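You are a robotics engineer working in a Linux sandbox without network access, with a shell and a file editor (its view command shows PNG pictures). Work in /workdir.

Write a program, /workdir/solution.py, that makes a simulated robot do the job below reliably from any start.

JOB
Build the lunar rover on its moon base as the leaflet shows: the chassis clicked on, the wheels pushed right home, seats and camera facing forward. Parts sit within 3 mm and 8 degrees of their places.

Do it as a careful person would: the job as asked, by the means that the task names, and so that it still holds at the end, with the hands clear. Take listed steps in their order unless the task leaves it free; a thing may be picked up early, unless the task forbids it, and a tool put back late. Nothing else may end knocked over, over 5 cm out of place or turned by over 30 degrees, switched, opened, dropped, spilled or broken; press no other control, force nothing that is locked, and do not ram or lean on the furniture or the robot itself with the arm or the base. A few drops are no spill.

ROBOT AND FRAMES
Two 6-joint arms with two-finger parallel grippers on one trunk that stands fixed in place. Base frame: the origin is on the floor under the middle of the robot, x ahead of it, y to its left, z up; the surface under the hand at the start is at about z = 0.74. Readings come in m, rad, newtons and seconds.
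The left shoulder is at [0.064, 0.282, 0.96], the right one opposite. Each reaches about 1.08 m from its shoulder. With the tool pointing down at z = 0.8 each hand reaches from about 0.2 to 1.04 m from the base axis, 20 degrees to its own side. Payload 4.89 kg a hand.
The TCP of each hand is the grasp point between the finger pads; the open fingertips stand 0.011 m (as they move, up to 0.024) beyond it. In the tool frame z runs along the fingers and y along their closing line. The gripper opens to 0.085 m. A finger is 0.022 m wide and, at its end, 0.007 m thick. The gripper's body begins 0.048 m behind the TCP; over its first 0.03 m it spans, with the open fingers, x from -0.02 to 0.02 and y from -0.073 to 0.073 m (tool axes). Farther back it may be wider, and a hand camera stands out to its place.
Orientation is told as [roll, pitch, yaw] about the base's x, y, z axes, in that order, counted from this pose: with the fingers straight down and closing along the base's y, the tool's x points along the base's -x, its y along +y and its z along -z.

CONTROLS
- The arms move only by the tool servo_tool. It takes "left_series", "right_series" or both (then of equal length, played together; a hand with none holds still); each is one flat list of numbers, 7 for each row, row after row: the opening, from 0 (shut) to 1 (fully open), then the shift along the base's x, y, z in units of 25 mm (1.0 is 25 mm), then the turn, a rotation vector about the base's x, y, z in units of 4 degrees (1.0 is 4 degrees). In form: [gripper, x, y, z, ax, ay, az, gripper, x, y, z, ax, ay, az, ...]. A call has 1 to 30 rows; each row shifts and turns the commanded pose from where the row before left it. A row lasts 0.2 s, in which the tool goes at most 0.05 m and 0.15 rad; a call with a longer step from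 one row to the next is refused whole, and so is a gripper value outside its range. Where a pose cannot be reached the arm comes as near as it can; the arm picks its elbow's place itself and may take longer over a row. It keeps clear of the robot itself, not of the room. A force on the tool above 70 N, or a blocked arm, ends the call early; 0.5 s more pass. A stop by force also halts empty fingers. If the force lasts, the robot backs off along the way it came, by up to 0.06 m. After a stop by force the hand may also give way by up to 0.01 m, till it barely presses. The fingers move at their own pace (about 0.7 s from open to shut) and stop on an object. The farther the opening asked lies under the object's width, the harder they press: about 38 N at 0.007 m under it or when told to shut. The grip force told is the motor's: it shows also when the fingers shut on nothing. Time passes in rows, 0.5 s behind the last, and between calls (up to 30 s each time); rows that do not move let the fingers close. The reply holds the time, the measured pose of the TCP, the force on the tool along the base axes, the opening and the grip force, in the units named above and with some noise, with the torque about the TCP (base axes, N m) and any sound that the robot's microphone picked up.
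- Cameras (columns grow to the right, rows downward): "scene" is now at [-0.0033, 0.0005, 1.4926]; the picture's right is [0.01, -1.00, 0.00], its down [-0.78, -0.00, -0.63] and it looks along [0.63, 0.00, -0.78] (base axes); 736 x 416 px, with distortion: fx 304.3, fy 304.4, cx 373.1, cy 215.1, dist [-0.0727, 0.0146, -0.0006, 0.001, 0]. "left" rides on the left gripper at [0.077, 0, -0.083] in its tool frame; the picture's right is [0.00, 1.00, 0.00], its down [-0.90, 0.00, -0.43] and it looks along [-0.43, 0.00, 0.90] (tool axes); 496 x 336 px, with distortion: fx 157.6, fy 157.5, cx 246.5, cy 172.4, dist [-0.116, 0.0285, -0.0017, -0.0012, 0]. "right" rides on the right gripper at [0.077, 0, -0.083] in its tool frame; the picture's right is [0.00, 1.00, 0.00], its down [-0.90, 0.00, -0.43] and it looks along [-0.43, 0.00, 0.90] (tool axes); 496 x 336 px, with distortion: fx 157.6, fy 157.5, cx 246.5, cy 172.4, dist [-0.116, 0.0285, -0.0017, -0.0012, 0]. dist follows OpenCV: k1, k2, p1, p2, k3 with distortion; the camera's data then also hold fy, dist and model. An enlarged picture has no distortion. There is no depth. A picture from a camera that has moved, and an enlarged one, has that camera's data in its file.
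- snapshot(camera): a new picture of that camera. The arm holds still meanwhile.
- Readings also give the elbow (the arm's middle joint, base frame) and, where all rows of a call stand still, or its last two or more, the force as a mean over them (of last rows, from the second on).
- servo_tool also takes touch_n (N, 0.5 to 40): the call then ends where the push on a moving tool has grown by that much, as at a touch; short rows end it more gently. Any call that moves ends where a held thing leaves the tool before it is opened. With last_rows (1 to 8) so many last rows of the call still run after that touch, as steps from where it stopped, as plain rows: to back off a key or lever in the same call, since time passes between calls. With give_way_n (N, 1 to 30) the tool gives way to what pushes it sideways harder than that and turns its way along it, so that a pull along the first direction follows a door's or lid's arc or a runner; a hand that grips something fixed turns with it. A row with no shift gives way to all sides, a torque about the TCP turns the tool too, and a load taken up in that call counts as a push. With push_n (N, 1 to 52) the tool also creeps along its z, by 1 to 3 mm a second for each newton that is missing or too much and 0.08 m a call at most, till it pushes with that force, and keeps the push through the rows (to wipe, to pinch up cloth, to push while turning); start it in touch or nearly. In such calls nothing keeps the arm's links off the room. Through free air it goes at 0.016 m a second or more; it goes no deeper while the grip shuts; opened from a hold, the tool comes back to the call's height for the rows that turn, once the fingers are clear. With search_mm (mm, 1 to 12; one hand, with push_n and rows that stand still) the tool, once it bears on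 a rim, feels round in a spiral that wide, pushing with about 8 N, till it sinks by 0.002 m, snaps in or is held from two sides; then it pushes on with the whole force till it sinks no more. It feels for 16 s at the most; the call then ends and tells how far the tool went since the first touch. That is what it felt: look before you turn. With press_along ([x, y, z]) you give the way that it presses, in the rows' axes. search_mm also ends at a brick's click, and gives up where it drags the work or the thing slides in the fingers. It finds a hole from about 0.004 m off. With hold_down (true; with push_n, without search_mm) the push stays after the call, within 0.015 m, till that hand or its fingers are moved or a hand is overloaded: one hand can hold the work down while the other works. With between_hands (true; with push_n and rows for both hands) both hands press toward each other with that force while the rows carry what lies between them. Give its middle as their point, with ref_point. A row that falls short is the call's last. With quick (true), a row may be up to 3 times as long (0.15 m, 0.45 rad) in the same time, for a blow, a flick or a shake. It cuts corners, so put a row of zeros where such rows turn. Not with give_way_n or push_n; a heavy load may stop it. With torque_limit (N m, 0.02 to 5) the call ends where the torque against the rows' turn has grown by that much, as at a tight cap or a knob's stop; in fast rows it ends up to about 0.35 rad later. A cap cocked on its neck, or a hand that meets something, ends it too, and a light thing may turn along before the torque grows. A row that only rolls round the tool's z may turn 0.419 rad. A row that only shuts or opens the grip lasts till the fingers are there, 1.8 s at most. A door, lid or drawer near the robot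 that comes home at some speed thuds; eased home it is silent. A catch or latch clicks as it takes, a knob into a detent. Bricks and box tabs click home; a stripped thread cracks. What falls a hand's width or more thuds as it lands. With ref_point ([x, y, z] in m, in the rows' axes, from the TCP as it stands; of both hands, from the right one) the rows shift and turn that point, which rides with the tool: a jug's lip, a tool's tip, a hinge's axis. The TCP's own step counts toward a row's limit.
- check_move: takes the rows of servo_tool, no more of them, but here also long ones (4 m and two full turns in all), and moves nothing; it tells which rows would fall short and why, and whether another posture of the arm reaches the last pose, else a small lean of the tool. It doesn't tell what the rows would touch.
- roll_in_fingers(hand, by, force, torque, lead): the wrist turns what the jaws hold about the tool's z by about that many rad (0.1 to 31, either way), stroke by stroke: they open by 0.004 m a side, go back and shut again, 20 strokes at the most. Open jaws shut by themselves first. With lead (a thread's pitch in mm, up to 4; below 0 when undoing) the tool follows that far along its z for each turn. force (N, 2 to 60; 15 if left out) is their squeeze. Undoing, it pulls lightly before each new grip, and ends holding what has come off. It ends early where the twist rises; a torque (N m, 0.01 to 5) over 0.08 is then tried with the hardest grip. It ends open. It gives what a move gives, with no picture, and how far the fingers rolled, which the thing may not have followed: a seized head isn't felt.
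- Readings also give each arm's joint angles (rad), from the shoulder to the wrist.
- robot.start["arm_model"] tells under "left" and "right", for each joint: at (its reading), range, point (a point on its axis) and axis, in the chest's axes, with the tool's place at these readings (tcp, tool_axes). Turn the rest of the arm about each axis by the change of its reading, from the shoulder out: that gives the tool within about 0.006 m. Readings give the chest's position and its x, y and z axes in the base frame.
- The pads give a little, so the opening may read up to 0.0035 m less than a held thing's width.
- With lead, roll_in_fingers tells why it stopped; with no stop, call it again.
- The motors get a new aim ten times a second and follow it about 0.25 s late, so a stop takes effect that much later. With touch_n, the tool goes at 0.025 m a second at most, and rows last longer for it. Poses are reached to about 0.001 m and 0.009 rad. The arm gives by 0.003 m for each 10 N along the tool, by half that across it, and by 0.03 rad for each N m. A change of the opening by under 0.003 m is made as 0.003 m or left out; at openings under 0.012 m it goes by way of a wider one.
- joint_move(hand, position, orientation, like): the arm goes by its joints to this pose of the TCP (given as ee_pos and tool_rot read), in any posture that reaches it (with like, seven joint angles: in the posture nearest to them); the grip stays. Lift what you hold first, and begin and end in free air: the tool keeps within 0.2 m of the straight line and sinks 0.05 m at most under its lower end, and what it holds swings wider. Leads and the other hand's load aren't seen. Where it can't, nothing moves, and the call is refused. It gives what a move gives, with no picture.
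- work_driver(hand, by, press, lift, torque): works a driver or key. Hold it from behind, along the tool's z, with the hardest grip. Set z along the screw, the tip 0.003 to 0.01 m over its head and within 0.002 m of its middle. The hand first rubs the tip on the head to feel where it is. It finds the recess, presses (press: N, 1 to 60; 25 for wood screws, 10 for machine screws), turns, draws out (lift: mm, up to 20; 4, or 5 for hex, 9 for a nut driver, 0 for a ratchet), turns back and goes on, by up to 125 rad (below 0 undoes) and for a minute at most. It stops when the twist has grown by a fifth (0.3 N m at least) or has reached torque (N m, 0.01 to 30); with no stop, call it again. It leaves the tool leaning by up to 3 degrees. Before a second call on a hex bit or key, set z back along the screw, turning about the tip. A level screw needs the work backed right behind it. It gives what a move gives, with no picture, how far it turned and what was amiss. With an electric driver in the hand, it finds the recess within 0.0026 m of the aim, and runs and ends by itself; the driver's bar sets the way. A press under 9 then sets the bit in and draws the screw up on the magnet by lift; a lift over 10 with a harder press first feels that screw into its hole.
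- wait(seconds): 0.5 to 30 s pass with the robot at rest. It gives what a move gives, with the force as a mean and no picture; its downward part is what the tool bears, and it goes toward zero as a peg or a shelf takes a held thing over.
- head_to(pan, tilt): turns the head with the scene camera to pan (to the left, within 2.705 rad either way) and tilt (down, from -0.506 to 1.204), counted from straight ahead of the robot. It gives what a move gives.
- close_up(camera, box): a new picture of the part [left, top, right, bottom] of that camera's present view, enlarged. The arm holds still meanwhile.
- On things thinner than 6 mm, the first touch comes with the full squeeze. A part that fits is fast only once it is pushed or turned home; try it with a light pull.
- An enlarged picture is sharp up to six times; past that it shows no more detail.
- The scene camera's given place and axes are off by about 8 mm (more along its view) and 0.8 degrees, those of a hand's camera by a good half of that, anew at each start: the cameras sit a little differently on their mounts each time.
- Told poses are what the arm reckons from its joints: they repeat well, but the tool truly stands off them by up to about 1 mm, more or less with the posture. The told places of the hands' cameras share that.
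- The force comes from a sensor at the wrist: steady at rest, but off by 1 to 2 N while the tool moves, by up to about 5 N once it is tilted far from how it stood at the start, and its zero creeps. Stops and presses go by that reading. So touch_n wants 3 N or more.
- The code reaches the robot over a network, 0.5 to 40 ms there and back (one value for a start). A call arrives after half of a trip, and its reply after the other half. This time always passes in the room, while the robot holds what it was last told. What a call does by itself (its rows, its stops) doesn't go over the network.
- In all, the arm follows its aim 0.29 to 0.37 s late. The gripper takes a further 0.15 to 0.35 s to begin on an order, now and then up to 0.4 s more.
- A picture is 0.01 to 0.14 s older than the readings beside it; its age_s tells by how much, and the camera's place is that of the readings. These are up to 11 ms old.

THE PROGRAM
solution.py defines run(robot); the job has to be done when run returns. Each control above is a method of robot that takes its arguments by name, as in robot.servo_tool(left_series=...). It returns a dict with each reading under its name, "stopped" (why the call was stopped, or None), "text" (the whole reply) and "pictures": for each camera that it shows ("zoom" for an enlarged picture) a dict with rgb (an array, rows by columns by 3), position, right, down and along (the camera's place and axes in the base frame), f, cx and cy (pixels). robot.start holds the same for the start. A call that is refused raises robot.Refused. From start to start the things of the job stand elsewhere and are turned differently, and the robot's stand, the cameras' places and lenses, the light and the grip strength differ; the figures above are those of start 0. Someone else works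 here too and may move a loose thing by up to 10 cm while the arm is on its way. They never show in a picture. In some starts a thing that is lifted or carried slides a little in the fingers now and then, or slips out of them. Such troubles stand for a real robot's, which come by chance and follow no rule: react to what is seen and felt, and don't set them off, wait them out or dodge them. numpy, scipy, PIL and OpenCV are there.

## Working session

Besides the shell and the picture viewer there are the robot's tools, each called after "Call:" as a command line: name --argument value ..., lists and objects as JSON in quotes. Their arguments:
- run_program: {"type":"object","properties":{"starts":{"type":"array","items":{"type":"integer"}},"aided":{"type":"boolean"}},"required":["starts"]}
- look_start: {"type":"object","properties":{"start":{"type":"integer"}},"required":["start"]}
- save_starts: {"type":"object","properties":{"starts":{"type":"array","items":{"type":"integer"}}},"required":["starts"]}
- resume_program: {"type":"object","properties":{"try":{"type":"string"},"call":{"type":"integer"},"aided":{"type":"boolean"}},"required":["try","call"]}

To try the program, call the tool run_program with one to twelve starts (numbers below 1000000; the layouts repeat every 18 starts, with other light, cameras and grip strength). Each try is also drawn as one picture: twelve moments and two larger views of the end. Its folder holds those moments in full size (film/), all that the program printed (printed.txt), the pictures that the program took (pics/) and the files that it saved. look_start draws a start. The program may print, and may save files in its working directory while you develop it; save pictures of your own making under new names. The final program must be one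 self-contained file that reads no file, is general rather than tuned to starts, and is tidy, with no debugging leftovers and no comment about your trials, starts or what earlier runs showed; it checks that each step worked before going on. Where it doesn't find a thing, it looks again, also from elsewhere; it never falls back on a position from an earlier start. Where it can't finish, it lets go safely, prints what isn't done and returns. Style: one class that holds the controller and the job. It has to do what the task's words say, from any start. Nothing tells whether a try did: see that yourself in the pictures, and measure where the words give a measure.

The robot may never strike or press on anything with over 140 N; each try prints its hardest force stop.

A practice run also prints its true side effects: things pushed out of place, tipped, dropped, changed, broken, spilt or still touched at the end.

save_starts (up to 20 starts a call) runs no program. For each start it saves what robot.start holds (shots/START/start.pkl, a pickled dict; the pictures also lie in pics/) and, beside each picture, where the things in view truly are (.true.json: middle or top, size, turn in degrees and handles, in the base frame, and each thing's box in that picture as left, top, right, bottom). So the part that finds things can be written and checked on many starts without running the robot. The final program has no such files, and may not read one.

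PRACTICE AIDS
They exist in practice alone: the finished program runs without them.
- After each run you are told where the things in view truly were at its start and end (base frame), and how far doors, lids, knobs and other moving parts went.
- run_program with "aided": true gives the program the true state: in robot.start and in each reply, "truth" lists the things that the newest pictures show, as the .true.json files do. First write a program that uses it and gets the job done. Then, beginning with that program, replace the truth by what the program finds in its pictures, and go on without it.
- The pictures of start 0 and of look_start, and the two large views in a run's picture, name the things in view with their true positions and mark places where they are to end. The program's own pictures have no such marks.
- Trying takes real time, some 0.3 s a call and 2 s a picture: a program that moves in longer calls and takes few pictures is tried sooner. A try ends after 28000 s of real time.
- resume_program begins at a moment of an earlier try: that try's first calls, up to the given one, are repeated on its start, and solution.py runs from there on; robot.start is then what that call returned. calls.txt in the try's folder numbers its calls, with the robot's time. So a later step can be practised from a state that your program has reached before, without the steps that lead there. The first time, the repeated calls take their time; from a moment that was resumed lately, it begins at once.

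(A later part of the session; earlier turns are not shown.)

```bash
cd /workdir/dev && cat plan.py see.py
```

```text
from models import *

# ---------------------------------------------------------------- the hand and the arm

OPEN = 0.085
DOWN = np.diag([-1.0, 1.0, -1.0])
PICK_SPARE, RELEASE_SPARE, SQUEEZE = 8 * MM, 4 * MM, 3 * MM


def fingertip(width):
    """How far beyond the TCP the fingers end at this opening."""
    return np.sqrt(0.0567 ** 2 - (width / 2 - 0.0055) ** 2) - 0.032


def fingers(width, spare=0.0):
    """Boxes (tool frame) round the fingers as they open from width by spare, and round their way back."""
    tip, inner, outer = fingertip(width) / MM, width / 2 / MM, (width + spare) / 2 / MM
    return [box(half, (side * inner, side * (outer + thick)), (-140, tip - back))
            for side in SIDES for half, thick, back in ((11, 7.5, 0), (11, 14, 7), (17, 34, 36))
            ] + [box(20, 58 + 0.36 * outer, (-140, -45))]


def gripper(width, spare=0.0):
    return fingers(width, spare) + [box((-52, 99), 16, (-140, -76)), box(40, 40, (-200, -88))]


def wrist(side, points, alongs):
    """For tools at these points and along these ways: the wrist's joints, and where the tool's x points at no roll."""
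    shoulder, centre = np.array([0.06, 0.42 * side, 0.96]), points - 0.242 * alongs
    x, y, _ = np.moveaxis(centre - shoulder, -1, 0)
    bearing = np.arctan2(y, x) + side * np.arcsin(0.127 / np.maximum(np.hypot(x, y), 0.13))
    left = np.stack([-np.sin(bearing), np.cos(bearing), 0 * bearing], -1)
    back = unit(np.cross(left, alongs))
    joints = np.stack([centre, centre + 0.1 * back, centre + 0.1 * back + 0.127 * side * left], -2)
    return Record(joints=joints, back=back, stretch=np.linalg.norm(joints[..., 2, :] - shoulder, axis=-1))


def roll(side, tools):
    """The angle of the wrist's last joint for these poses of the tool."""
    back = wrist(side, tools[..., :3, 3], tools[..., :3, 2]).back
    return np.arctan2(-np.sum(back * tools[..., :3, 1], -1), np.sum(back * tools[..., :3, 0], -1))


def route(side, stations, stride=0.035, swing=0.11):
    """The tool's poses, one to a row, through these stations, so that the wrist never has to roll past its end."""
    poses = []
    for start, end in zip(stations, stations[1:]):
        rolls = roll(side, np.array([start, end]))
        for count in itertools.count(1):
            t = np.linspace(0, 1, count + 1)[:, None]
            points, z = (1 - t) * start[:3, 3] + t * end[:3, 3], unit((1 - t) * start[:3, 2] + t * end[:3, 2])
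            back, rolled = wrist(side, points, z).back, (1 - t) * rolls[0] + t * rolls[1]
            x = np.cos(rolled) * back + np.sin(rolled) * np.cross(z, back)
            leg = pose(np.stack([x, np.cross(z, x), z], -1), points)
            shifts, turns = differences(leg[:-1], leg[1:])
            if np.linalg.norm(shifts[0]) <= stride and np.linalg.norm(turns, axis=1).max() <= swing:
                break
        poses += list(leg[1:])
    return np.array(poses)


def differences(start, end):
    """The shifts and rotation vectors that lead from the start poses to the end poses."""
    turns = end[..., :3, :3] @ np.swapaxes(start[..., :3, :3], -1, -2)
    return end[..., :3, 3] - start[..., :3, 3], Rotation.from_matrix(turns).as_rotvec()


def rows(poses, opening):
    """The rows of servo_tool that lead from the first pose through the others."""
    shifts, turns = differences(poses[:-1], poses[1:])
    return np.c_[np.full(len(shifts), np.clip(opening / OPEN, 0, 1)), shifts / 0.025, np.degrees(turns) / 4].ravel().tolist()


# ---------------------------------------------------------------- clearances and grasps

def over(slab, points, margin=0.0):
    """Which points lie over the mat or the base."""
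    local = (points - slab.at[:3, 3]) @ slab.at[:3, :2]
    return (np.abs(local) < slab.model.solids[0].span[:2, 1] + margin).all(-1)


def ground(room, points, margin=0.0):
    """The height of the table, the mat or the base under these points."""
    height = np.full(np.shape(points)[:-1], TABLE)
    for slab in room.slabs:
        height = np.where(over(slab, points, margin), slab.at[2, 3] + slab.model.solids[0].span[2, 1], height)
    return height


def gaps(solids, tools, points):
    """For each pose of the tool, how far its boxes stay from the points."""
    local = np.ascontiguousarray(np.swapaxes(carry(inv(tools), points), 1, 2), np.float32)
    least = np.full(len(tools), 0.1)
    for solid in solids:
        centre, half = np.float32([solid.span.mean(1), np.diff(solid.span)[:, 0] / 2])[..., None]
        least = np.minimum(least, (np.abs(local - centre) - half).max(1).min(1, initial=0.1))
    return least


def clearance(room, solids, tools):
    """For each pose of the tool, how far its boxes stay from the things and from the ground."""
    tips = carry(tools, np.concatenate([corners(solid) for solid in solids]))
    least = (tips[..., 2] - ground(room, tips, 3 * MM)).min(1)
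    for chunk in np.array_split(np.flatnonzero(least > 0), len(tools) // 40 + 1):
        if len(chunk):
            low, high = tips[chunk].min((0, 1)) - 0.03, tips[chunk].max((0, 1)) + 0.03
            near = room.points[((room.points > low) & (room.points < high)).all(1)]
            least[chunk] = np.minimum(least[chunk], gaps(solids, tools[chunk], near))
    return least


def strain(room, side, tools):
    """How awkward each pose of the tool is for the arm: endless where it is out of reach or in the way."""
    arm = wrist(side, tools[..., :3, 3], tools[..., :3, 2])
    tilt, rolled = angle(tools[..., :3, 2], -EZ), np.abs(roll(side, tools))
    fine = (tilt < 63) & (rolled < 2.85) & (arm.stretch < 0.785) & (arm.stretch > 0.16)
    joints = arm.joints[fine]
    fine[fine] = ((np.minimum(room.tree.query(joints, distance_upper_bound=0.1)[0], joints[..., 2] - TABLE) > 0.08)
                  & (np.abs(joints[..., 1] - room.slabs[0].at[1, 3]) < 0.68)).all(-1)
    cost = (tilt / 35) ** 2 + (tilt / 55) ** 6 + 0.05 * rolled ** 2 + (np.maximum(arm.stretch - 0.6, 0) / 0.15) ** 2
    return np.where(fine, cost, np.inf)


def crowding(gap):
    return np.where(gap > 0.4 * MM, 4 * np.maximum(1 - gap / (4.5 * MM), 0) ** 2, np.inf)


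@functools.cache
def grasps(kind):
    """For each grip of a part: its width and axis, the tool's poses in the part's frame, and how poorly each holds."""
    found = []
    for axis, patch in GRIPS[kind]:
        closing, centre, width = np.eye(3)[axis], patch.span.mean(1), np.ptp(patch.span[axis])
        cells = np.array(list(itertools.product(*(centre[[k]] if k == axis else steps(*patch.span[k], MM)
                                                  for k in range(3)))))
        tools, depths = [], []
        for bearing, y, aside, depth in itertools.product(
                range(0, 360, 15), (closing, -closing), (-6, -3, 0, 3, 6), (-6, -4, -2, 0, 2, 4, 7, 10)):
            z = turn(np.radians(bearing) * closing) @ EZ
            x = np.cross(y, z)
            tools.append(pose(np.c_[x, y, z], centre + aside * MM * x + (depth * MM - fingertip(width)) * z))
            depths.append(depth - abs(aside) / 2)
        tools = np.array(tools)
        x, _, z = np.moveaxis(carry(inv(tools), cells), -1, 0)
        covered = np.clip(np.minimum(11 * MM - np.abs(x), fingertip(width) - z) / (4 * MM), 0, 1).sum(1)
        hold = np.minimum(covered / min(covered.max(), 220), 1)
        cost = 5 * (1 - hold) ** 2 + 0.04 * (10 - np.array(depths)) + 0.5 * len(found)
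        good = (hold > 0.25) & (gaps(fingers(width + 2 * MM), tools, MODELS[kind].points) > 0.5 * MM)
        found.append(Record(width=width, axis=axis, tools=tools[good], cost=cost[good]))
    return found


def equals(kind, at):
    """The poses that show a part just as this one does; for a round one, among them one with a level y."""
    level_way = np.cross(EZ, at[:3, 2])
    if len(SAME[kind]) > 2 and np.linalg.norm(level_way) > 0.05:
        y = unit(level_way)
        at = pose(np.c_[np.cross(y, at[:3, 2]), y, at[:3, 2]], at[:3, 3])
    return at @ SAME[kind]


def transfers(room, part, goals, run_up):
    """The ways to take a part and to bring it over the run-up to one of the goal poses, the best first.

    Grasps like those that were already tried on it count as worse.
    """
    found, kind, at = [], part.kind, part.at
    for grip in grasps(kind):
        ends = [poses[None] @ grip.tools[:, None] for poses in (equals(kind, at), goals)]
        costs = [np.array([strain(room, side, tools) for side in SIDES]) for tools in ends]
        for k, spare, offsets in ((0, PICK_SPARE, [0 * EZ]), (1, RELEASE_SPARE, [0 * EZ, run_up / 2, run_up])):
            possible = np.isfinite(costs[k] + costs[1 - k].min(2, keepdims=True)).any(0)
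            gap = np.min([clearance(room, gripper(grip.width, spare), shift(offset) @ ends[k][possible])
                          for offset in offsets], 0)
            costs[k][:, possible] += crowding(gap)
        total = grip.cost + costs[0].min(2) + costs[1].min(2) - 2 * at[1, 3] * np.array(SIDES)[:, None]
        for held in part.tried:
            total += 0.7 * (np.abs(np.abs(grip.tools[:, :3, :3]) - np.abs(held[:3, :3].T)).max((1, 2)) < 0.35)
        for hand, (row, g) in enumerate(zip(total, total.argmin(1))):
            if np.isfinite(row[g]):
                start, end = (cost[hand, g].argmin() for cost in costs)
                found.append(Record(cost=row[g], side=SIDES[hand], width=grip.width, axis=grip.axis, goal=goals[end],
                                    pick=ends[0][g, start], held=inv(grip.tools[g])))
    return sorted(found, key=lambda way: way.cost)


def surroundings(things):
    """What a moving hand has to keep clear of; the mat comes first."""
    points = np.concatenate([carry(t.at, t.model.points) for t in things if t.kind != "mat"])
    return Record(slabs=[t for t in things if t.kind in ("mat", "base")], points=points, tree=KDTree(points))


def free_spot(room, near):
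    """A roomy point of the mat, not far from this one."""
    mat = room.slabs[0]
    grid = carry(mat.at, np.array([(x, y, 0) for x in steps(-0.36, 0.36, 0.02) for y in steps(-0.12, 0.12, 0.02)]))
    space = KDTree(room.points[:, :2]).query(grid[:, :2])[0]
    return grid[np.argmax(np.minimum(space, 0.07) - 0.05 * np.linalg.norm(grid - near, axis=1))]


def resting(model, turns, spot):
    """The poses, turned in these ways, in which a thing stands on a point."""
    return pose(turns, spot - turns @ model.middle * [1, 1, 0] - np.outer((model.points @ turns[:, 2].T).min(0), EZ))


def layings(room, part):
    """The ways to put a part down in the open: upright if it can be done, else on a side, lying crosswise."""
    spot = free_spot(room, part.at[:3, 3])
    sides = [(0.72, 0, 0.69)] if part.kind == "dish" else [EY, -EY, -EX, EX]
    for up in [EZ] + sides * int(angle(part.at[:3, 2], EZ) > 35):
        turns = postures([up], 15)
        turns = turns[np.abs(turns[:, 0, 2]) < 0.3]
        if ways := transfers(room, part, resting(part.model, turns, spot), 0.01 * EZ):
            return ways
    return []


def passage(room, side, solids, start, goal):
    """The lowest way through free air from one pose of the tool to another."""
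    best = None
    for rise, nearer in [(rise, 0) for rise in (0, 0.02, 0.045, 0.075, 0.11)] + [(0.05, 0.12), (0.15, 0.12), (0.25, 0)]:
        height = max(start[2, 3], goal[2, 3]) + rise
        first, last = (shift(0, 0, height - end[2, 3]) @ end for end in (start, goal))
        across = route(side, [first, last])
        middle = shift(-nearer, 0, 0) @ across[len(across) // 2]
        tools = np.r_[[first], route(side, [first, middle, last], stride=0.015)]
        joints = wrist(side, tools[:, :3, 3], tools[:, :3, 2]).joints
        gap = min(clearance(room, solids, tools).min(), room.tree.query(joints)[0].min() - 0.065)
        if best is None or gap > best[0] + MM:
            best = gap, [first, middle, last, goal]
        if gap > 0.014:
            break
    return best[1]


def viewpoint(room, hand, point, bearing, dip, distance):
    """A pose of the tool from which its camera sees the point about along this bearing and dip (degrees)."""
    options = np.array(list(itertools.product(range(-60, 61, 15), (0, 10, 20, 30), (0, 0.03, 0.06, 0.1))))
    yaw, pitch = np.radians(bearing + options[:, 0]), np.radians(np.minimum(dip + options[:, 1], 88))
    sight = np.c_[np.cos(yaw) * np.cos(pitch), np.sin(yaw) * np.cos(pitch), -np.sin(pitch)]
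    rots = turn(np.outer(yaw, EZ)) @ turn(np.outer(pitch - np.radians(76.5), EY)) @ DOWN
    tools = pose(rots, point - sight * (distance + options[:, 2:]) - rots @ hand.eye[:3, 3])
    cost = np.abs(options) @ [1 / 15, 1 / 10, 1 / 0.03] + 0.2 * strain(room, hand.side, tools)
    cost[clearance(room, gripper(hand.opening), tools) < 0.02] = np.inf
    return tools[cost.argmin()] if np.isfinite(cost.min()) else None
from plan import *

# ---------------------------------------------------------------- finding the kit's things

def centre(thing):
    return carry(thing.at, thing.model.middle[None])[0]


def beside(point, others, distance):
    return any(np.linalg.norm((other - point)[:2]) < distance for other in others)


def apart(kind, poses, other):
    """How far (m) and by how many degrees the poses of a part differ from another, its symmetry apart."""
    tipped, turned = (angle(poses[..., :3, k], other[:3, k]) for k in (2, 0))
    if kind == "wheel":
        tipped = np.minimum(tipped, 180 - tipped)
    turned = {1: turned, 2: np.minimum(turned, 180 - turned)}.get(len(SAME[kind]), 0)
    return np.linalg.norm(poses[..., :3, 3] - other[:3, 3], axis=-1), np.maximum(tipped, turned)


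def distinct(kind, poses, scores, count):
    """The best poses and their scores, without those that nearly repeat a better one."""
    kept = []
    for k in np.argsort(-scores):
        way, turned = apart(kind, poses[kept], poses[k])
        if len(kept) < count and ((way > 2 * MM) | (turned > 10)).all():
            kept.append(k)
    return poses[kept], scores[kept]


def unrest(room, model, poses):
    """A penalty for poses that are sunk into the ground or, off the base, float over it."""
    points = carry(poses, model.rough.points)
    sunk = (ground(room, points, -3 * MM) - points[..., 2]).max(1)
    afloat = (points[..., 2] - ground(room, points, 3 * MM)).min(1) * ~over(room.slabs[-1], points).any(1)
    return 0.03 * np.clip(np.maximum(sunk, afloat) / MM - 1.5, 0, 4)


def locate(room, kind, views, point, radius, floors, guesses=()):
    """A part's best pose near the point: at, its merit, and its lead over the best that is turned otherwise."""
    model, lone = MODELS[kind], len(views) == 1
    ways = np.diag([1, 1, 0.3, 0.7, 0.7, 1]) if lone else ANYHOW
    poses = np.concatenate([search(model, TURNS[kind], view, point, radius, floor, 24 if lone else 40 // len(floors))
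                            for view in views for floor in floors] + [np.reshape(guesses, (-1, 4, 4))])
    poses = fit(model.rough, poses, views, [model.grain] if lone else [1.6 * model.grain, model.grain], ways)
    poses, _ = distinct(kind, poses, merit(model, poses, views, 0.7 * model.grain), 5 if lone else 10)
    poses = fit(model, poses, views, [0.7 * model.grain, 0.5 * MM][:len(views)], ways)
    scores = merit(model, poses, views, 0.5 * MM) - unrest(room, model, poses) * (0.3 if lone else 1)
    poses, scores = distinct(kind, poses, scores + 0.03 * (poses[:, 2, 2] > 0.9) * lone, 10)
    rivals = scores[apart(kind, poses, poses[0])[1] > 30]
    return Record(kind=kind, model=model, at=poses[0], merit=scores[0], lead=scores[0] - rivals.max(initial=0))


def find_flat(kind, turns, view, points, radius, floor, ways=LEVEL):
    """The best pose of the mat, the base or the leaflet near one of the points, and its merit."""
    model = MODELS[kind]
    poses = np.concatenate([search(model, turns, view, point, radius, floor, 4) for point in points])
    poses = fit(model, poses, [view], [model.grain, model.grain / 3], ways)
    scores = merit(model, poses, [view], model.grain / 3)
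    return poses[scores.argmax()], scores.max()


def settle(room, kind, at):
    """A loose part's pose, put right by what follows from its resting on the ground, where it nearly does."""
    model, up = MODELS[kind], at[2, :3]
    exact = unit(up * (np.abs(up) > 0.05))
    if np.abs(exact).max() > 0.999 or kind == "wheel":
        at = at @ shift(model.middle) @ pose(turn(np.cross(exact, up))) @ shift(-model.middle)
    points = carry(at, model.points)
    least, most = ((ground(room, points, margin) - points[:, 2]).max() for margin in (-3 * MM, 3 * MM))
    rise = np.clip(0, least, most)
    return shift(0, 0, rise * (abs(rise) < 2.5 * MM)) @ at


def sideways(model, at, view, upward=1.0):
    """The two shifts that move a thing across the view's line of sight; upward weighs their part along z."""
    sight = unit(carry(at, model.middle[None])[0] - view.camera[:3, 3])
    right = unit(np.cross(view.camera[:3, 1], sight))
    return np.pad(unit(np.array([right, np.cross(sight, right)]) * [1, 1, upward]), ((0, 0), (0, 3)))


def realign(model, at, view, upward=1.0):
    """The pose shifted a little, to where one view shows the thing, and its support there."""
    poses = np.concatenate([fit(model, at, [view], grains, sideways(model, at, view, upward))
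                            for grains in ([0.4 * MM], [0.8 * MM, 0.4 * MM])])
    scores = support(model, poses, [view], 0.4 * MM)
    return poses[scores.argmax()], scores.max()


def in_fingers(model, at, view):
    """A held part's pose from a view, given the pose that it should have; None if the view doesn't show it.

    One view tells distance poorly, so the plainest account wins: it sits as before, it has slid down, or else.
    """
    across = view.tool[:3, 1]
    down = unit(across * across[2] - EZ)
    pads, grains = (view.tool @ shift(0, 0, 0.012))[:3, 3], [0.8 * MM, 0.4 * MM]
    lower = [shift(drop * MM * down) for drop in (0, 3, 6, 10, 14)]
    tipped = [shift(pads) @ pose(turn(tilt * across)) @ shift(-pads) for tilt in (0, -0.2, 0.2, -0.45, 0.45)]
    poses = np.concatenate([
        [realign(model, at, view)[0]],
        fit(model, lower @ at, [view], grains, np.pad([across, down], ((0, 0), (0, 3)))),
        fit(model, [low @ tip @ at for low in lower[::2] for tip in tipped], [view], grains)])
    scores = support(model, poses, [view], 0.4 * MM)
    moved = np.linalg.norm((poses - at)[:, :3, 3], axis=1)
    doubts = np.r_[0.2 * (moved[0] > 0.8 * MM), [0.04] * len(lower), [0.2] * 3 * len(tipped)] + 3 * moved
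    best = np.argmax(scores - doubts)
    return poses[best] if scores[best] > 0.28 else None


def seated(part, home, way, views):
    """Whether the views show a part at its home, and not short of it along its way on, nor turned round."""
    starts = shift(-np.outer([0, 2.5, 5, 7.5], way) * MM) @ home
    poses = np.r_[[home], fit(part.model, starts, views, [0.8 * MM], [np.r_[way, 0, 0, 0]]), [home @ pose(turn(np.pi * EZ))]]
    off, turned = apart(part.kind, poses, home)
    there = (off < 2 * MM) & (turned < 90)
    scores = support(part.model, poses, views, 0.8 * MM)
    return scores[there].max() > max(0.35, scores[~there].max(initial=0) - 0.04)


def shows(view, point):
    return (np.abs(project(view, point)[0] / view.rgb.shape[1::-1] - 0.5) < 0.48).all(-1)


def assembly(things, focus):
    """One model of the things as they stand, in the robot's frame."""
    whole = {key: np.concatenate([getattr(t.model, key) @ t.at[:3, :3].T for t in things])
             for key in ("tangent", "face_a", "face_b")}
    whole |= {key: np.concatenate([getattr(t.model, key) for t in things]) for key in ("rounding", "limb")}
    hulls, owner = [], []
    for t in things:
        owner += list(np.where(t.model.owner < 0, -1, t.model.owner + len(hulls)))
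        hulls += [(n @ t.at[:3, :3].T, d + n @ t.at[:3, :3].T @ t.at[:3, 3]) for n, d in t.model.hulls]
    return Record(**whole, point=np.concatenate([carry(t.at, t.model.point) for t in things]), hulls=hulls,
                  owner=np.array(owner), middle=focus, size=0.05)


def zoom_box(lens, direction, half_angle):
    """The box of a camera's plain picture round a direction (camera's frame), this high to either side."""
    size = np.array(lens["rgb"].shape[1::-1])
    x = direction[:2] / direction[2]
    middle = (lens["cx"], lens["cy"]) + lens["f"] * x * (1 + lens["dist"][0] * (x @ x) + lens["dist"][1] * (x @ x) ** 2)
    half = size / size[1] * np.clip(lens["f"] * half_angle, size[1] / 12, size[1] / 2.2)
    middle = np.clip(middle, half, size - half)
    return [round(c) for c in (*(middle - half), *(middle + half))]
```

```bash
cd /workdir/dev && sed -n 1,300p job.py
```

```text
from see import *

# ---------------------------------------------------------------- the controller and the job


PARKED = {side: pose(DOWN, (0.4, 0.52 * side, 1.15)) for side in SIDES}
HAND_DOUBT = np.array([0.003, 0.003, 0.006, 0.008, 0.008, 0.008])
SCENE_DOUBT = np.array([0.005, 0.005, 0.012, 0.01, 0.01, 0.01])
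PROBES = [(0, 0), (2, 0), (-2, 0), (0, 2), (0, -2), (2, 2), (-2, -2), (2, -2), (-2, 2), (4, 0), (-4, 0)]
NEARBY = 0.035 * np.array([(x, y, 0) for x in range(-3, 4) for y in range(-3, 4) if x * x + y * y < 12])


class Setback(Exception):
    """A step didn't work; a new look and a new try may mend it."""


class Impasse(Exception):
    """The job can't be finished."""


class RoverBuilder:
    MOST_SETBACKS = 20

    def __init__(self, robot):
        self.robot, self.now = robot, robot.start
        self.hands = {side: self.new_hand(name, side) for name, side in (("left", 1), ("right", -1))}
        self.scene_mount = np.eye(4)
        self.mat = self.base = self.leaflet = self.table = None
        self.parts = [Record(kind=step.kind, model=MODELS[step.kind], at=None, last=None, views=[], step=None,
                             tried=[], laid=0) for step in STEPS]
        self.mistaken = {kind: [] for kind in SEEN}
        self.calibrated = self.clicked = False

    def new_hand(self, name, side):
        hand = Record(name=name, side=side, opening=OPEN, mount=np.eye(4), lens=self.now["pictures"][name], load=None)
        hand.aim = self.tool(hand)
        hand.eye = inv(hand.aim) @ as_view(hand.lens).told
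        return hand

    # ------------------------------------------------------------ what is known

    def built(self):
        return [part for part in self.parts if part.step]

    def loose(self):
        return [part for part in self.parts if part.at is not None and not part.step]

    def missing(self, kind):
        return [part for part in self.parts if part.at is None and part.kind == kind]

    def open_steps(self):
        return [step for step in STEPS if not any(part.step is step for part in self.parts)]

    def things(self, but=None):
        """All that is known to stand on the table."""
        held = [hand.load for hand in self.hands.values()]
        return [thing for thing in (self.mat, self.base, self.leaflet, *self.parts)
                if thing and thing.at is not None and not any(thing is other for other in (but, *held))]

    def room(self, but=None):
        return surroundings(self.things(but))

    def way_on(self, step):
        return self.base.at[:3, :3] @ step.way

    def move_rover(self, change):
        for thing in (self.base, *self.built()):
            thing.at = change @ thing.at

    def lose(self, part):
        part.last = part.last if part.at is None else centre(part)
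        part.at, part.views, part.step = None, [], None

    def disown(self, part):
        """Notes that what was taken for this part is something else."""
        self.mistaken[part.kind].append(centre(part))
        self.lose(part)

    # ------------------------------------------------------------ moving

    def tool(self, hand):
        rot = Rotation.from_euler("xyz", self.now[hand.name + "_tool_rot"]).as_matrix() @ DOWN
        return pose(rot, self.now[hand.name + "_ee_pos"])

    def holds(self, hand):
        return self.now[hand.name + "_finger_force"] > 6 and self.now[hand.name + "_width"] > hand.opening - 1.5 * MM

    def play(self, hand, poses, **options):
        """Leads the tool through these poses, one to a row; tells why it stopped early, if it did."""
        for first in range(0, len(poses), 30):
            chunk = np.r_[[hand.aim], poses[first:first + 30]]
            self.now = self.robot.servo_tool(**{hand.name + "_series": rows(chunk, hand.opening)}, **options)
            sounds = self.now["text"].partition("heard:")[2]
            self.clicked = "snap" in sounds or self.clicked and "pop" not in sounds
            tool = self.tool(hand)
            ahead, turned = differences(tool, chunk[-1])
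            hand.aim = pose(turn(np.clip(turned, -0.005, 0.005)) @ tool[:3, :3],
                            tool[:3, 3] + np.clip(ahead, -0.6 * MM, 0.6 * MM))
            if hand.load and not self.holds(hand):
                part, hand.load = hand.load, None
                part.at = tool @ hand.held
                self.lose(part)
                raise Setback(f"the {part.kind} slipped out of the fingers")
            if self.now["stopped"]:
                return self.now["stopped"]
        return None

    def move(self, hand, *stations):
        """Goes through the stations in free air and comes to rest at the last."""
        for way in (stations, stations[-1:], stations[-1:]):
            if stop := self.play(hand, np.r_[route(hand.side, [hand.aim, *way]), [way[-1]]]):
                raise Setback(stop)
            missing, turned = (np.abs(d).max() for d in differences(self.tool(hand), way[-1]))
            if missing < 0.8 * MM and turned < 0.008:
                return
        if missing > 3 * MM or turned > 0.03:
            raise Setback(f"the {hand.name} arm falls short of its aim")

    def feel(self, hand, goal, stride, newtons=5, **options):
        """Goes straight toward the goal; tells whether it met something."""
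        return bool(self.play(hand, route(hand.side, [hand.aim, goal], stride), touch_n=newtons, **options))

    def reach(self, hand, goal, stride):
        """Feels its way to the goal, once more after a touch; tells whether it got there."""
        return not (self.feel(hand, goal, stride) and self.feel(hand, goal, stride / 2))

    def grip(self, hand, opening):
        if opening != hand.opening:
            hand.opening = opening
            self.play(hand, [hand.aim])

    def travel(self, hand, goal):
        """Goes to a pose over the things on the table, with the other hand out of the way."""
        other = self.hands[-hand.side]
        if not np.allclose(goal, PARKED[hand.side]):
            self.park(other)
        solids = gripper(hand.opening)
        if hand.load:
            points = carry(hand.held, hand.load.model.points) / MM
            solids.append(box(*zip(points.min(0), points.max(0))))
        self.move(hand, *(passage(self.room(), hand.side, solids, hand.aim, goal) if self.base else [goal]))

    def park(self, hand):
        if np.linalg.norm((hand.aim - PARKED[hand.side])[:3, 3]) > 0.01:
            self.travel(hand, PARKED[hand.side])

    def back_off(self, hand):
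        """Opens a little from what is between the fingers, and draws back along them."""
        if hand.load:
            hand.load.at, hand.load.views, hand.load = self.tool(hand) @ hand.held, [], None
        if self.holds(hand):
            self.grip(hand, hand.opening + SQUEEZE + RELEASE_SPARE)
        self.move(hand, hand.aim @ shift(0, 0, -0.045))

    # ------------------------------------------------------------ looking

    def snap(self, hand, point, half_size):
        """An enlarged view of the hand's camera round the point."""
        tool = self.tool(hand)
        direction = carry(inv(tool @ hand.eye @ hand.mount), point[None])[0]
        frame_box = zoom_box(hand.lens, direction, half_size / np.linalg.norm(direction))
        view = as_view(self.robot.close_up(camera=hand.name, box=frame_box)["pictures"]["zoom"], hand.mount)
        hand.eye += 0.1 * (inv(tool) @ view.told - hand.eye)
        view.tool = view.told @ inv(hand.eye)
        view.hand = [(Record(hulls=[planes(s) for s in fingers(hand.opening)], solids=[]), view.tool)]
        return view

    def closely(self, hand, part):
        return self.snap(hand, centre(part), max(0.045, 2.2 * part.model.size))

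    def screen(self, views, things):
        """Tells the views that the fingers and these things may hide something."""
        for view in views:
            view.screens = view.hand + [(t.model, t.at) for t in things
                                        if t.kind != "mat" and shows(view, carry(t.at, t.model.rough.points)).any()]
        return views

    def look(self, hand, point, bearing, dip, distance, half_size):
        """Brings the hand's camera to look at the point, and takes a view."""
        goal = viewpoint(self.room(), hand, point, bearing, dip, distance)
        if goal is None:
            raise Setback(f"the {hand.name} hand can't get a view of {point.round(2)}")
        self.travel(hand, goal)
        return self.snap(hand, point, half_size)

    def hand_near(self, point):
        return self.hands[1 if point[1] > 0 else -1]

    def scene(self, pan=0.0):
        """A sharp view of the table from the head, with the arms out of the way."""
        for hand in self.hands.values():
            self.park(hand)
        self.now = self.robot.head_to(pan=pan, tilt=0.92)
        lens = self.robot.start["pictures"]["scene"]
        middle, scale = np.array([lens["cx"], lens["cy"]] * 2), lens["f"] / 300
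        boxes = [middle + scale * np.array([u - 66, v - 37, u + 66, v + 37])
                 for v in (-62, -2, 58) for u in (-165, -55, 55, 165)]
        tiles = [self.robot.close_up(camera="scene", box=[round(c) for c in b])["pictures"]["zoom"] for b in boxes]
        view = as_view(mosaic(tiles), self.scene_mount)
        view.hand = []
        return view

    def find_stage(self, view):
        """Finds the mat, the table round it, the leaflet and the base in a view of the scene; tells whether it did."""
        seen = level(view, np.array([0.6, 0, TABLE]), MODELS["mat"].grain)
        pixels = np.argwhere(cues(seen)[8 + CHANNELS.index("mat")].T > 0.6)
        if len(pixels) < 100:
            return False
        middle = hit_plane(seen, np.median(pixels, 0), TABLE + MAT)
        mat, _ = find_flat("mat", postures([EZ], 3)[60:], view, [middle], 0.2, TABLE)
        self.table = carry(mat, np.array([(x, y, -MAT) for x in (-0.56, 0.56) for y in (-table_edge(view, mat), 0.33)]))
        places = [*spots(MODELS["base"], view, TABLE + MAT, self.table)[:3], centre(self.base) if self.base else middle]
        base, score = find_flat("base", postures([EZ], 6, 180), view, places, 0.05, TABLE + MAT)
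        if score < 0.45:
            return False
        behind = carry(mat, np.array([(x, 0.27, 0.125) for x in (-0.2, 0, 0.2)]))
        leaflet, score = find_flat("leaflet", LEAFLET_TURNS, view, behind, 0.15, TABLE)
        self.mat = Record(kind="mat", model=MODELS["mat"], at=mat)
        self.leaflet = Record(kind="leaflet", model=MODELS["leaflet"], at=leaflet) if score > 0.5 else None
        self.base = self.base or Record(kind="base", model=MODELS["base"], at=base)
        base = base @ pose(turn(np.pi * EZ * (base[:3, 0] @ self.base.at[:3, 0] < 0)))
        way, turned = apart("base", base, self.base.at)
        if way > 4 * MM or turned > 2:
            self.move_rover(base @ inv(self.base.at))
        return True

    def calibrate_hand(self, hand):
        """Finds how the hand's camera sits on its mount, and with it the base's exact place and way round."""
        model, point = self.base.model, centre(self.base)
        views = [self.look(hand, point, bearing * hand.side, dip, distance, 0.175)
                 for bearing, dip, distance in ((-70, 72, 0.3), (0, 55, 0.27), (70, 72, 0.3), (0, 85, 0.23))]
        at, _ = find_flat("base", postures([EZ], 4, 180), views[-1], [point], 0.04, TABLE + MAT)
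        posts = self.snap(hand, carry(at, model.middle[None])[0], 0.045)
        mount, (at,) = calibrate(self.screen(views, []), [(model, at, LEVEL)], [3 * MM, 1.5 * MM, 0], HAND_DOUBT)
        if support(model, at, views, 0)[0] < 0.5:
            raise Setback(f"the {hand.name} camera doesn't show the base clearly")
        posts.camera = posts.told @ mount
        ways_round = at @ pose(postures([EZ], 180))
        hand.mount, self.base.at = mount, ways_round[support(model, ways_round, [posts], 0).argmax()]

    def calibrate_scene(self, view):
        """Makes the head's camera agree with the hands' about the base."""
        model, at = self.base.model, self.base.at
        seen, _ = find_flat("base", at[None, :3, :3], view, [centre(self.base)], 0.05, TABLE + MAT, ANYHOW)
        view.camera = at @ inv(seen) @ view.camera
        self.scene_mount, _ = calibrate([view], [(model, at, 0 * ANYHOW)], [MM, 0], SCENE_DOUBT)

    def survey(self, needed=()):
        """Looks the table over from the head: forgets the loose parts that have left their places, and finds them."""
        for pan in (0.0, 0.3, -0.3):
            view = self.scene(pan)
            if self.find_stage(view):
                break
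        else:
            raise Setback("the base isn't in sight")
        if not self.calibrated:
            for hand in self.hands.values():
                self.calibrate_hand(hand)
            self.calibrate_scene(view)
            self.calibrated = self.find_stage(view)
        for part in self.loose():
            self.screen([view], self.things(but=part))
            at = fit(part.model, part.at, [view], [part.model.grain, 0.6 * MM], LEVEL)[0]
            if apart(part.kind, at, part.at)[0] > 5 * MM or merit(part.model, at, [view], 0.5 * MM)[0] < 0.45:
                self.lose(part)
        self.spot(view, needed)

    def spot(self, view, needed):
        """Looks in a view for the parts whose places aren't known, and hardest for the kinds that are needed."""
        room, tried, found = self.room(), {kind: [] for kind in SEEN}, {kind: [] for kind in SEEN}
        for kinds, ease, extra in ((SEEN, 0, 2), (SEEN, 0.06, 6), (needed, 0.18, 12)):
            for kind in filter(self.missing, kinds):
                model, missing = MODELS[kind], self.missing(kind)
                self.screen([view], self.things())
                points = list(spots(model, view, TABLE + MAT, self.table)[:len(missing) + extra])
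                if kinds is needed:
                    points += [point for part in missing if part.last is not None for point in part.last + NEARBY]
                for point in points:
                    floor = ground(room, point)
                    point = hit_plane(view, project(view, point)[0], floor + model.middle[2])
                    if shows(view, point) and not beside(point, tried[kind], 0.5 * model.size):
                        tried[kind].append(point)
                        found[kind].append(locate(room, kind, [view], point, max(model.size, 0.02), [floor]))
                for sighting in sorted(found[kind], key=lambda sighting: -sighting.merit):
                    taken = self.mistaken[kind] + [centre(part) for part in self.loose()]
                    if missing and sighting.merit > SEEN[kind] - ease and not beside(centre(sighting), taken, 0.022):
                        missing.pop().at = sighting.at

    def examine(self, part):
        """Finds a loose part's exact pose from two or more sides; tells whether it is where it was thought to be."""
        point, room, views = centre(part), self.room(but=part), []
        hand, on_base = self.hand_near(point), over(self.base, point)
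        floors = ground(room, point) + MM * np.array([0, 16, 32, 48, 64] if on_base else [-2])
        guesses = [part.at] + [self.base.at @ step.home for step in self.open_steps() if on_base and step.kind == part.kind]
        for bearing, dip in ((-45, 57), (45, 57), (0, 40), (110, 55), (-110, 55)):
            views.append(self.look(hand, point, bearing * hand.side, dip, 0.22, max(0.06, 2.2 * part.model.size)))
            if len(views) > 1:
                self.screen(views, self.things(but=part))
                found = locate(room, part.kind, views, point, 0.03 if on_base else 0.02, floors, guesses)
                if found.merit < 0.35 or found.lead > 0.07:
```

```bash
cd /workdir/dev && sed -n 300,600p job.py; cat debug.py; cat lg.sh; cat build.py
```

```text
                if found.merit < 0.35 or found.lead > 0.07:
                    break
        rivals = [locate(room, kind, views, point, 0.025, floors[:1]).merit for kind in LOOKALIKES.get(part.kind, [])
                  if found.merit < 0.75 and any(step.kind == kind for step in self.open_steps())]
        for view in views:
            view.levels.clear()
        if found.merit < max([0.45, *rivals]):
            self.disown(part)
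            return False
        part.at, part.views = found.at, views
        return True

    def searches(self, kind):
        """Looks for a part in ever more thorough ways, pausing after each."""
        yield
        for _ in range(3):
            self.survey([kind])
            yield
        for part in self.loose():
            if not part.views:
                self.examine(part)
        self.mistaken[kind].clear()
        self.survey([kind])
        yield
        last = [part.last for part in self.missing(kind) if part.last is not None]
        tiles = carry(self.mat.at, np.array([(x, y, 0) for x in (0, -0.35, 0.35) for y in (-0.1, 0.1)]))
        for point, bearing in [*itertools.product([*last, centre(self.base)], (-80, 80)), *zip(tiles, [0] * 6)]:
            self.spot(self.look(self.hand_near(point), np.r_[point[:2], TABLE], bearing, 70, 0.3, 0.14), [kind])
            yield

    def find(self, step):
        """The loose part, examined, that is to go on in this step."""
        for _ in self.searches(step.kind):
            home = (self.base.at @ step.home)[:3, 3]
            for part in sorted(self.loose(), key=lambda part: np.linalg.norm(centre(part) - home)):
                if part.kind == step.kind and (part.views or self.examine(part)):
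                    return part
        raise Impasse(f"the {step.kind} can't be found")

    def sight_rover(self, views, point):
        """Corrects the rover's place by these views."""
        model = assembly([self.base, *self.built()], point)
        changes = np.concatenate([fit(model, np.eye(4), views, MM * np.array(grains), LEVEL)
                                  for grains in ([0.5], [1, 0.5], [2.5, 1, 0.5])])
        scores = support(model, changes, views, 0.5 * MM)
        if scores.max() < 0.45:
            raise Setback("the rover isn't where it was")
        self.move_rover(changes[scores.argmax()])

    def sight_load(self, hand):
        """Finds how the part sits in the fingers now, and where the rover stands from it."""
        model = hand.load.model
        point = carry(self.tool(hand) @ hand.held, model.middle[None])[0] - 0.008 * EZ
        near, wide = (self.snap(hand, point, half_size) for half_size in (max(0.04, 2 * model.size), 0.115))
        at = in_fingers(model, near.tool @ hand.held, *self.screen([near], self.built()))
        if at is None:
            raise Setback(f"the {hand.load.kind} sits wrongly in the fingers")
        hand.held = inv(near.tool) @ at
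        self.sight_rover(self.screen([near, wide], [Record(kind=hand.load.kind, model=model, at=at)]), point)

    def in_place(self, part, step, views):
        """Whether the views show a part at a step's home."""
        self.screen(views, self.things(but=part))
        return seated(part, self.base.at @ step.home, self.way_on(step), views)

    def review(self):
        """Looks the rover over, and counts as loose again what isn't in its place."""
        point = carry(self.base.at, 0.06 * EZ[None])[0]
        hand = self.hand_near(point)
        views = [self.look(hand, point, bearing, dip, 0.25, 0.12) for bearing, dip in ((-70, 55), (0, 85), (70, 55))]
        self.sight_rover(self.screen(views, []), point)
        for step in STEPS[:0:-1]:
            for part in self.built():
                if part.step is step and not any(p.step.on == step.name for p in self.built()):
                    part.step = step if self.in_place(part, step, views) else None

    # ------------------------------------------------------------ handling

    def take(self, part, way):
        """Grips a part gently, as planned, and lifts it."""
        hand, model = self.hands[way.side], part.model
        part.tried.append(way.held)
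        self.grip(hand, way.width + PICK_SPARE)
        self.travel(hand, way.pick @ shift(0, 0, -0.05))
        views, part.views = self.screen([*part.views, self.closely(hand, part)], self.things(but=part)), []
        at = settle(self.room(but=part), part.kind, fit(model, part.at, views, [MM, 0.5 * MM])[0])
        at, score = realign(model, at, views[-1], 0.2)
        if apart(part.kind, at, part.at)[0] > 4 * MM or score < 0.35:
            raise Setback(f"the {part.kind} isn't where it was")
        pick, part.at = at @ inv(part.at) @ way.pick, at
        if not (self.reach(hand, pick @ shift(0, 0, -0.045), 4 * MM) and self.reach(hand, pick, 3 * MM)):
            raise Setback(f"the fingers met something on the way to the {part.kind}")
        self.move(hand, pick)
        self.grip(hand, way.width - SQUEEZE)
        if not self.holds(hand) or self.now[hand.name + "_width"] > way.width + 2 * MM:
            raise Setback(f"the fingers didn't close on the {part.kind}")
        view, = self.screen([self.closely(hand, part)], self.things(but=part))
        part.at = view.tool @ shift((inv(view.tool) @ pick)[:3, 3] * [1, 0, 1]) @ way.held
        at, score = realign(model, part.at, view, 0.2)
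        hand.load, hand.held = part, inv(view.tool) @ (at if score > 0.4 else part.at)
        self.lift(hand)

    def lift(self, hand):
        """Lifts the held part a little, off its peg or axle if it is on one; lets go of it if it is caught."""
        part = hand.load
        for step in STEPS:
            distance, turned = apart(part.kind, self.tool(hand) @ hand.held, self.base.at @ step.home)
            if step.kind == part.kind and distance < step.depth + 4 * MM and turned < 20:
                self.draw_off(hand, step)
        if self.feel(hand, shift(0, 0, 0.015) @ hand.aim, 5 * MM, 10):
            self.back_off(hand)
            raise Setback(f"the {part.kind} is caught")

    def draw_off(self, hand, step):
        """Draws the held part back till it is clear of its peg or axle; lets go of it if it sticks."""
        for _ in range(5):
            left = step.depth + 4 * MM - self.short(hand, step)
            clear = shift(-left * self.way_on(step)) @ hand.aim
            if left < MM or not self.feel(hand, clear, 2 * MM, 7, give_way_n=2):
                return
        self.back_off(hand)
        raise Setback(f"the {step.name} sticks")

    def put_down(self, hand, goal=None):
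        """Lowers the held part onto the mat, to the goal pose or else just as it is held, and lets go."""
        if goal is None:
            at = self.tool(hand) @ hand.held
            goal = resting(hand.load.model, at[None, :3, :3], free_spot(self.room(), at[:3, 3]))[0]
        tool = goal @ inv(hand.held)
        self.travel(hand, shift(0, 0, 0.025) @ tool)
        self.feel(hand, shift(0, 0, -0.01) @ tool, 2 * MM, 4)
        self.back_off(hand)

    def push_on(self, hand, step, home):
        """Brings the held part to its peg or axle and pushes it home (a pose in the base's frame)."""
        def aim(short, aside=(0, 0)):
            way = self.way_on(step)
            tool = shift(-short * way) @ self.base.at @ home @ inv(hand.held)
            first = unit(np.cross(way, tool[:3, 1]))
            return shift(MM * (aside[0] * first + aside[1] * np.cross(way, first))) @ tool

        self.travel(hand, shift(0, 0, 0.04) @ aim(step.depth + 4 * MM))
        self.sight_load(hand)
        self.move(hand, shift(0, 0, 0.035) @ aim(step.depth + 4 * MM))
        if not self.reach(hand, aim(step.depth + 4 * MM), 4 * MM):
            raise Setback(f"the {step.name} met something on its way to the rover")
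        for aside in PROBES:
            self.sight_load(hand)
            self.move(hand, aim(step.depth + 2.5 * MM, aside))
            if self.push(hand, step):
                return
            self.draw_off(hand, step)
        raise Setback(f"the {step.name} doesn't go home")

    def short(self, hand, step):
        """How far the held part still has to go along its peg or axle."""
        return (self.base.at @ step.home - self.tool(hand) @ hand.held)[:3, 3] @ self.way_on(step)

    def push(self, hand, step):
        """Pushes the held part on, yielding sideways, till it goes no farther; tells whether it is home."""
        way = self.way_on(step)
        if not self.feel(hand, shift((self.short(hand, step) + 5 * MM) * way) @ hand.aim, 1.2 * MM, 4.5):
            return False
        for _ in range(6):
            before = self.short(hand, step)
            self.play(hand, [hand.aim] * 12, push_n=6.5, press_along=way.tolist(), give_way_n=1)
            if not -3 * MM < self.short(hand, step) < before - 0.4 * MM:
                break
        return abs(self.short(hand, step)) < 2.5 * MM

    def click(self, hand):
        """Presses the chassis down with shut fingers till it clicks onto the base."""
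        top, spots_x = (0.052, (-0.008, 0.03)) if len(self.built()) <= 5 else (0.082, (-0.026,))
        self.grip(hand, 0.0)
        for x, newtons in itertools.product(spots_x, (30, 45)):
            tools = self.base.at @ pose(postures([EZ], 180) @ DOWN, (x, 0, top + fingertip(0)))
            tool = tools[np.abs(roll(hand.side, tools)).argmin()]
            self.travel(hand, shift(0, 0, 0.02) @ tool)
            if self.feel(hand, shift(0, 0, -0.035) @ tool, 3 * MM):
                self.play(hand, [hand.aim] * 8, push_n=newtons)
                self.clicked |= newtons > 40 and abs((self.tool(hand) - tool)[2, 3]) < 2.5 * MM
            self.move(hand, shift(0, 0, 0.045) @ tool)
            if self.clicked:
                return
        raise Setback("the chassis doesn't click")

    # ------------------------------------------------------------ the job

    def build(self, step):
        """Puts a step's part on the rover, or first lays it down so that it can be taken in a way that fits there."""
        part, home = self.find(step), self.base.at @ step.home
        if apart(part.kind, part.at, home)[0] < 6 * MM and self.in_place(part, step, part.views):
            part.at, part.views, part.step = home, [], step
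            return
        if len(part.tried) > 4:
            part.tried.clear()
            self.disown(part)
            return
        for other in self.loose():
            gap = np.linalg.norm(centre(other) - centre(part)) - 1.6 * (other.model.size + part.model.size)
            if not other.views and gap < 0.03 and not self.examine(other):
                self.survey()
                return
        room = self.room(but=part)
        run_up = -(step.depth + 5 * MM) * self.way_on(step)
        ways = transfers(room, part, equals(part.kind, home), run_up)
        if not ways or ways[0].cost > 6 and not part.laid:
            if part.laid < 5 and (detours := layings(room, part)):
                self.take(part, detours[0])
                self.put_down(self.hands[detours[0].side], detours[0].goal)
                part.tried.clear()
                part.laid += 1
                return
        if not ways:
            raise Impasse(f"the {part.kind} can't be gripped where it lies")
        hand = self.hands[ways[0].side]
        goal = inv(self.base.at) @ ways[0].goal
        self.take(part, ways[0])
        self.push_on(hand, step, goal)
        self.back_off(hand)
        part.at, part.step = self.base.at @ step.home, step
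        try:
            views = self.screen([self.closely(hand, part), self.snap(hand, centre(part), 0.13)], [])
            self.sight_rover(views, centre(part))
            if not self.in_place(part, step, views[:1]):
                raise Setback(f"the {step.name} isn't in its place")
        except Setback:
            part.step = None
            raise
        part.tried.clear()

    def let_go(self):
        """Puts down what is held, and draws the hands back from what they are near."""
        for hand in self.hands.values():
            if hand.load:
                self.lift(hand)
                self.put_down(hand)
            elif self.base and clearance(self.room(), gripper(hand.opening), hand.aim[None])[0] < 0.012:
                self.back_off(hand)

    def work(self):
        """Goes through the leaflet's steps, and after a setback looks everything over before it goes on."""
        self.let_go()
        self.survey()
        if self.built():
            self.review()
        while True:
            if self.built() and not self.clicked:
                self.click(self.hand_near(centre(self.base)))
            if steps := self.open_steps():
                self.build(steps[0])
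            else:
                self.review()
                if not self.open_steps():
                    return

    def run(self):
        for _ in range(self.MOST_SETBACKS):
            try:
                self.work()
                break
            except (Setback, self.robot.Refused) as trouble:
                print("Setback:", trouble)
            except Impasse as trouble:
                print("Giving up:", trouble)
                break
        for wind_up in (self.let_go, self.let_go, *(functools.partial(self.park, hand) for hand in self.hands.values())):
            with contextlib.suppress(Setback, self.robot.Refused):
                wind_up()
        undone = [step.name for step in self.open_steps()] + ["the chassis' click"] * (not self.clicked)
        print("Not done: " + ", ".join(undone) if undone else "The rover is built.")


def run(robot):
    RoverBuilder(robot).run()
from job import *
import pickle, time, traceback, resource
np.set_printoptions(precision=2, suppress=True, linewidth=200)
_LOG = open('log.txt', 'w'); _T0 = time.time(); _VIEWS = []; _ME = []
def log(*a): print(f'{time.time()-_T0:4.0f} #{_CALLS[0]:3d}', *a, file=_LOG, flush=True)
_CALLS = [0]; _TRUTH = [None]
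class _Robot:
    def __init__(s, r): s.r = r; s.start = r.start; s.Refused = r.Refused
    def __getattr__(s, n):
        def f(**k):
            out = getattr(s.r, n)(**k); _CALLS[0] += 1
            if out.get('truth'): _TRUTH[0] = out['truth']
            extra = [l for l in out['text'].split('\n') if n == 'servo_tool' and l and not l.startswith(('t:', 'left_', 'right_', 'chest', 'head', 'left joints', 'right joints', 'truth'))]
            if extra and not (len(extra) == 1 and 'changed by as much' in extra[0]): log('   >', str(extra)[:330])
            return out
        return f
def _wrap(owner, name, after):
    fn = getattr(owner, name) if owner else globals()[name]
    def w(*a, **k):
        t = time.time(); r = fn(*a, **k); after(r, time.time() - t, *a, **k); return r
    setattr(owner, name, w) if owner else globals().__setitem__(name, w)
_KIND = dict(block='battery')
_MID = dict(seat=[0,0,19.5],console=[4,0,15],camera=[-6.5,0,19],chest=[0,0,10],battery=[0,0,15],roof=[0,0,7],mast=[0,0,36],dish=[0,0,15.5],wheel=[0,0,0],chassis=[0,0,12],base=[0,0,24])
def _err(kind, at):
    c = carry(at, np.array([_MID[kind]]) * MM)[0]
    ts = [t for t in _TRUTH[0] or [] if _KIND.get(t['name'].split()[-1], t['name'].split()[-1]) == kind]
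    return f"err {np.round(min([(c - t['centre']) * 1e3 for t in ts], key=np.linalg.norm), 1)}" if ts else ''
def _name(model): return next((k for k in MODELS if MODELS[k] is model), 'rover')
B = RoverBuilder
_wrap(None, 'locate', lambda r, dt, room, kind, views, *a: len(views) > 1 and log(f' locate {kind} n{len(views)} m{r.merit:.2f} lead{r.lead:.2f} T{angle(r.at[:3,2],EZ):.0f}', centre(r) * 1e3, _err(kind, r.at), f'{dt:.1f}s'))
_wrap(None, 'find_flat', lambda r, dt, kind, *a: log(f' flat {kind} {r[1]:.2f}', r[0][:3, 3] * 1e3))
_wrap(None, 'transfers', lambda r, dt, room, part, *a: log(f' plan {part.kind}', f"side{r[0].side} ax{r[0].axis} c{r[0].cost:.1f} tilt {angle(r[0].pick[:3,2],-EZ):.0f}/{angle((r[0].goal@inv(r[0].held))[:3,2],-EZ):.0f}" if r else 'NONE', f'{dt:.1f}s'))
_SUP = []
_wrap(None, 'support', lambda r, dt, m, p, *a: _SUP.append((float(r.max()), np.reshape(p, (-1, 4, 4))[r.argmax()])) or _SUP.__delitem__(slice(0, -4)))
def _inh(r, dt, model, at, view):
    tool = view.tool
    if r is None: return log(' in_fingers NONE', _SUP[-1][0])
    c = lambda P: carry(inv(tool) @ P, model.middle[None])[0] * 1e3
    sc = _LAST[0]
    log(f' held d{np.round(c(r)-c(at),1)} r{np.degrees(tool[:3,1] @ differences(at,r)[1]):.1f} sup {sc[0]:.2f}/{sc[1:6].max():.2f}/{sc[6:].max():.2f}', _err(_name(model), r))
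_LAST = [None]
_wrap(None, 'support', lambda r, dt, *a: _LAST.__setitem__(0, r))
_wrap(None, 'realign', lambda r, dt, model, at, view, up=1: up != 1 and log(f' realign d{np.round((r[0]-at)[:3,3]*1e3,1)} s{r[1]:.2f}', _err(_name(model), r[0])))
_wrap(None, 'in_fingers', _inh)
_wrap(B, 'sight_rover', lambda r, dt, s, v, p: log(f' rover d{np.round((carry(_SUP[-1][1],p[None])[0]-p)*1e3,1)[:2]} yaw{np.degrees(_SUP[-1][1][1,0]):.2f} sup {_SUP[-1][0]:.2f}', _err('base', s.base.at)))
_FIT = [None]
_wrap(None, 'fit', lambda r, dt, *a: _FIT.__setitem__(0, r[0]))
_wrap(B, 'in_place', lambda r, dt, s, part, step, v: (len(v) == 1 or not r) and log(f" in_place {step.name} n{len(v)} {r}", _LAST[0]))
B.MOST_SETBACKS = 7
_wrap(B, 'calibrate_hand', lambda r, dt, s, h: log('calib', h.name, h.mount[:3, 3] * 1e3, _err('base', s.base.at)))
_wrap(B, 'spot', lambda r, dt, s, v, n: log('spot', n, f'{dt:.0f}s', ' '.join(f"{p.kind}{'' if p.at is None else np.round(centre(p)[:2]*1e3).astype(int)}" for p in s.parts if not p.step), 'mem', resource.getrusage(0).ru_maxrss // 1000))
_wrap(B, 'take', lambda r, dt, s, part, way: log(f" took {part.kind} w{s.now[s.hands[way.side].name+'_width']*1e3:.1f} f{s.now[s.hands[way.side].name+'_finger_force']}"))
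def _play(r, dt, s, hand, poses, **o):
    if o and (r or 'push_n' in o):
        rel = (inv(s.base.at) @ s.tool(hand) @ (hand.held if hand.load else shift(0, 0, fingertip(hand.opening))))[:3, 3] * 1e3 - [0, 0, 40]
        log('  contact', *o.values(), np.round(rel, 1), 'F', np.round(s.base.at[:3, :3].T @ s.now[hand.name + '_ft_force'], 1))
_wrap(B, 'play', _play)
_b = B.build
def _build(s, step): log('STEP', step.name); return _b(s, step)
B.build = _build
_w = B.work
def _work(s):
    try: return _w(s)
    except Exception as e: log('SETBACK', repr(e), 'sup', _SUP and _SUP[-1][0], [f.name for f in traceback.extract_tb(e.__traceback__) if not f.name.startswith(('_', 'w'))]); raise
B.work = _work
_wrap(B, 'snap', lambda v, dt, s, hand, *a: _VIEWS.append(dict(call=_CALLS[0], rgb=v.rgb, f=v.f, centre=v.centre, told=v.told, camera=v.camera, tool=v.tool, opening=hand.opening, side=hand.side,
      held=hand.held if hand.load else None, load=hand.load and hand.load.kind, truth=_TRUTH[0], things=[(t.kind, t.at, bool(getattr(t, 'step', 0))) for t in s.things()])))
def run(robot):
    me = RoverBuilder(_Robot(robot))
    try: me.run()
    finally:
        log('END', [s.name for s in me.open_steps()], 't', me.now['t']); pickle.dump(_VIEWS, open('views.pkl', 'wb'))
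#!/bin/bash
grep -v " flat \| rover d" /workdir/runs/$1/log.txt | cut -c1-${2:-200}
import sys,re
out=[]
for n in('core','find','models','plan','see','job'):
    s=open(f'/workdir/dev/{n}.py').read()
    s=re.sub(r'^from (core|find|models|plan|see) import \*\n','',s,flags=re.M).replace('from scipy import sparse\n','')
    out.append(s.strip('\n'))
s='\n\n\n'.join(out).replace('from scipy.spatial import KDTree','from scipy import sparse\nfrom scipy.spatial import KDTree')+'\n'
s=re.sub(r'\n{4,}','\n\n\n',s)
for extra in sys.argv[1:]: s+='\n\n'+re.sub(r'^from job import \*\n','',open(f'/workdir/dev/{extra}.py').read(),flags=re.M)
open('/workdir/solution.py','w').write(s); compile(s,'s','exec'); print(len(s.split('\n')),'lines')
```

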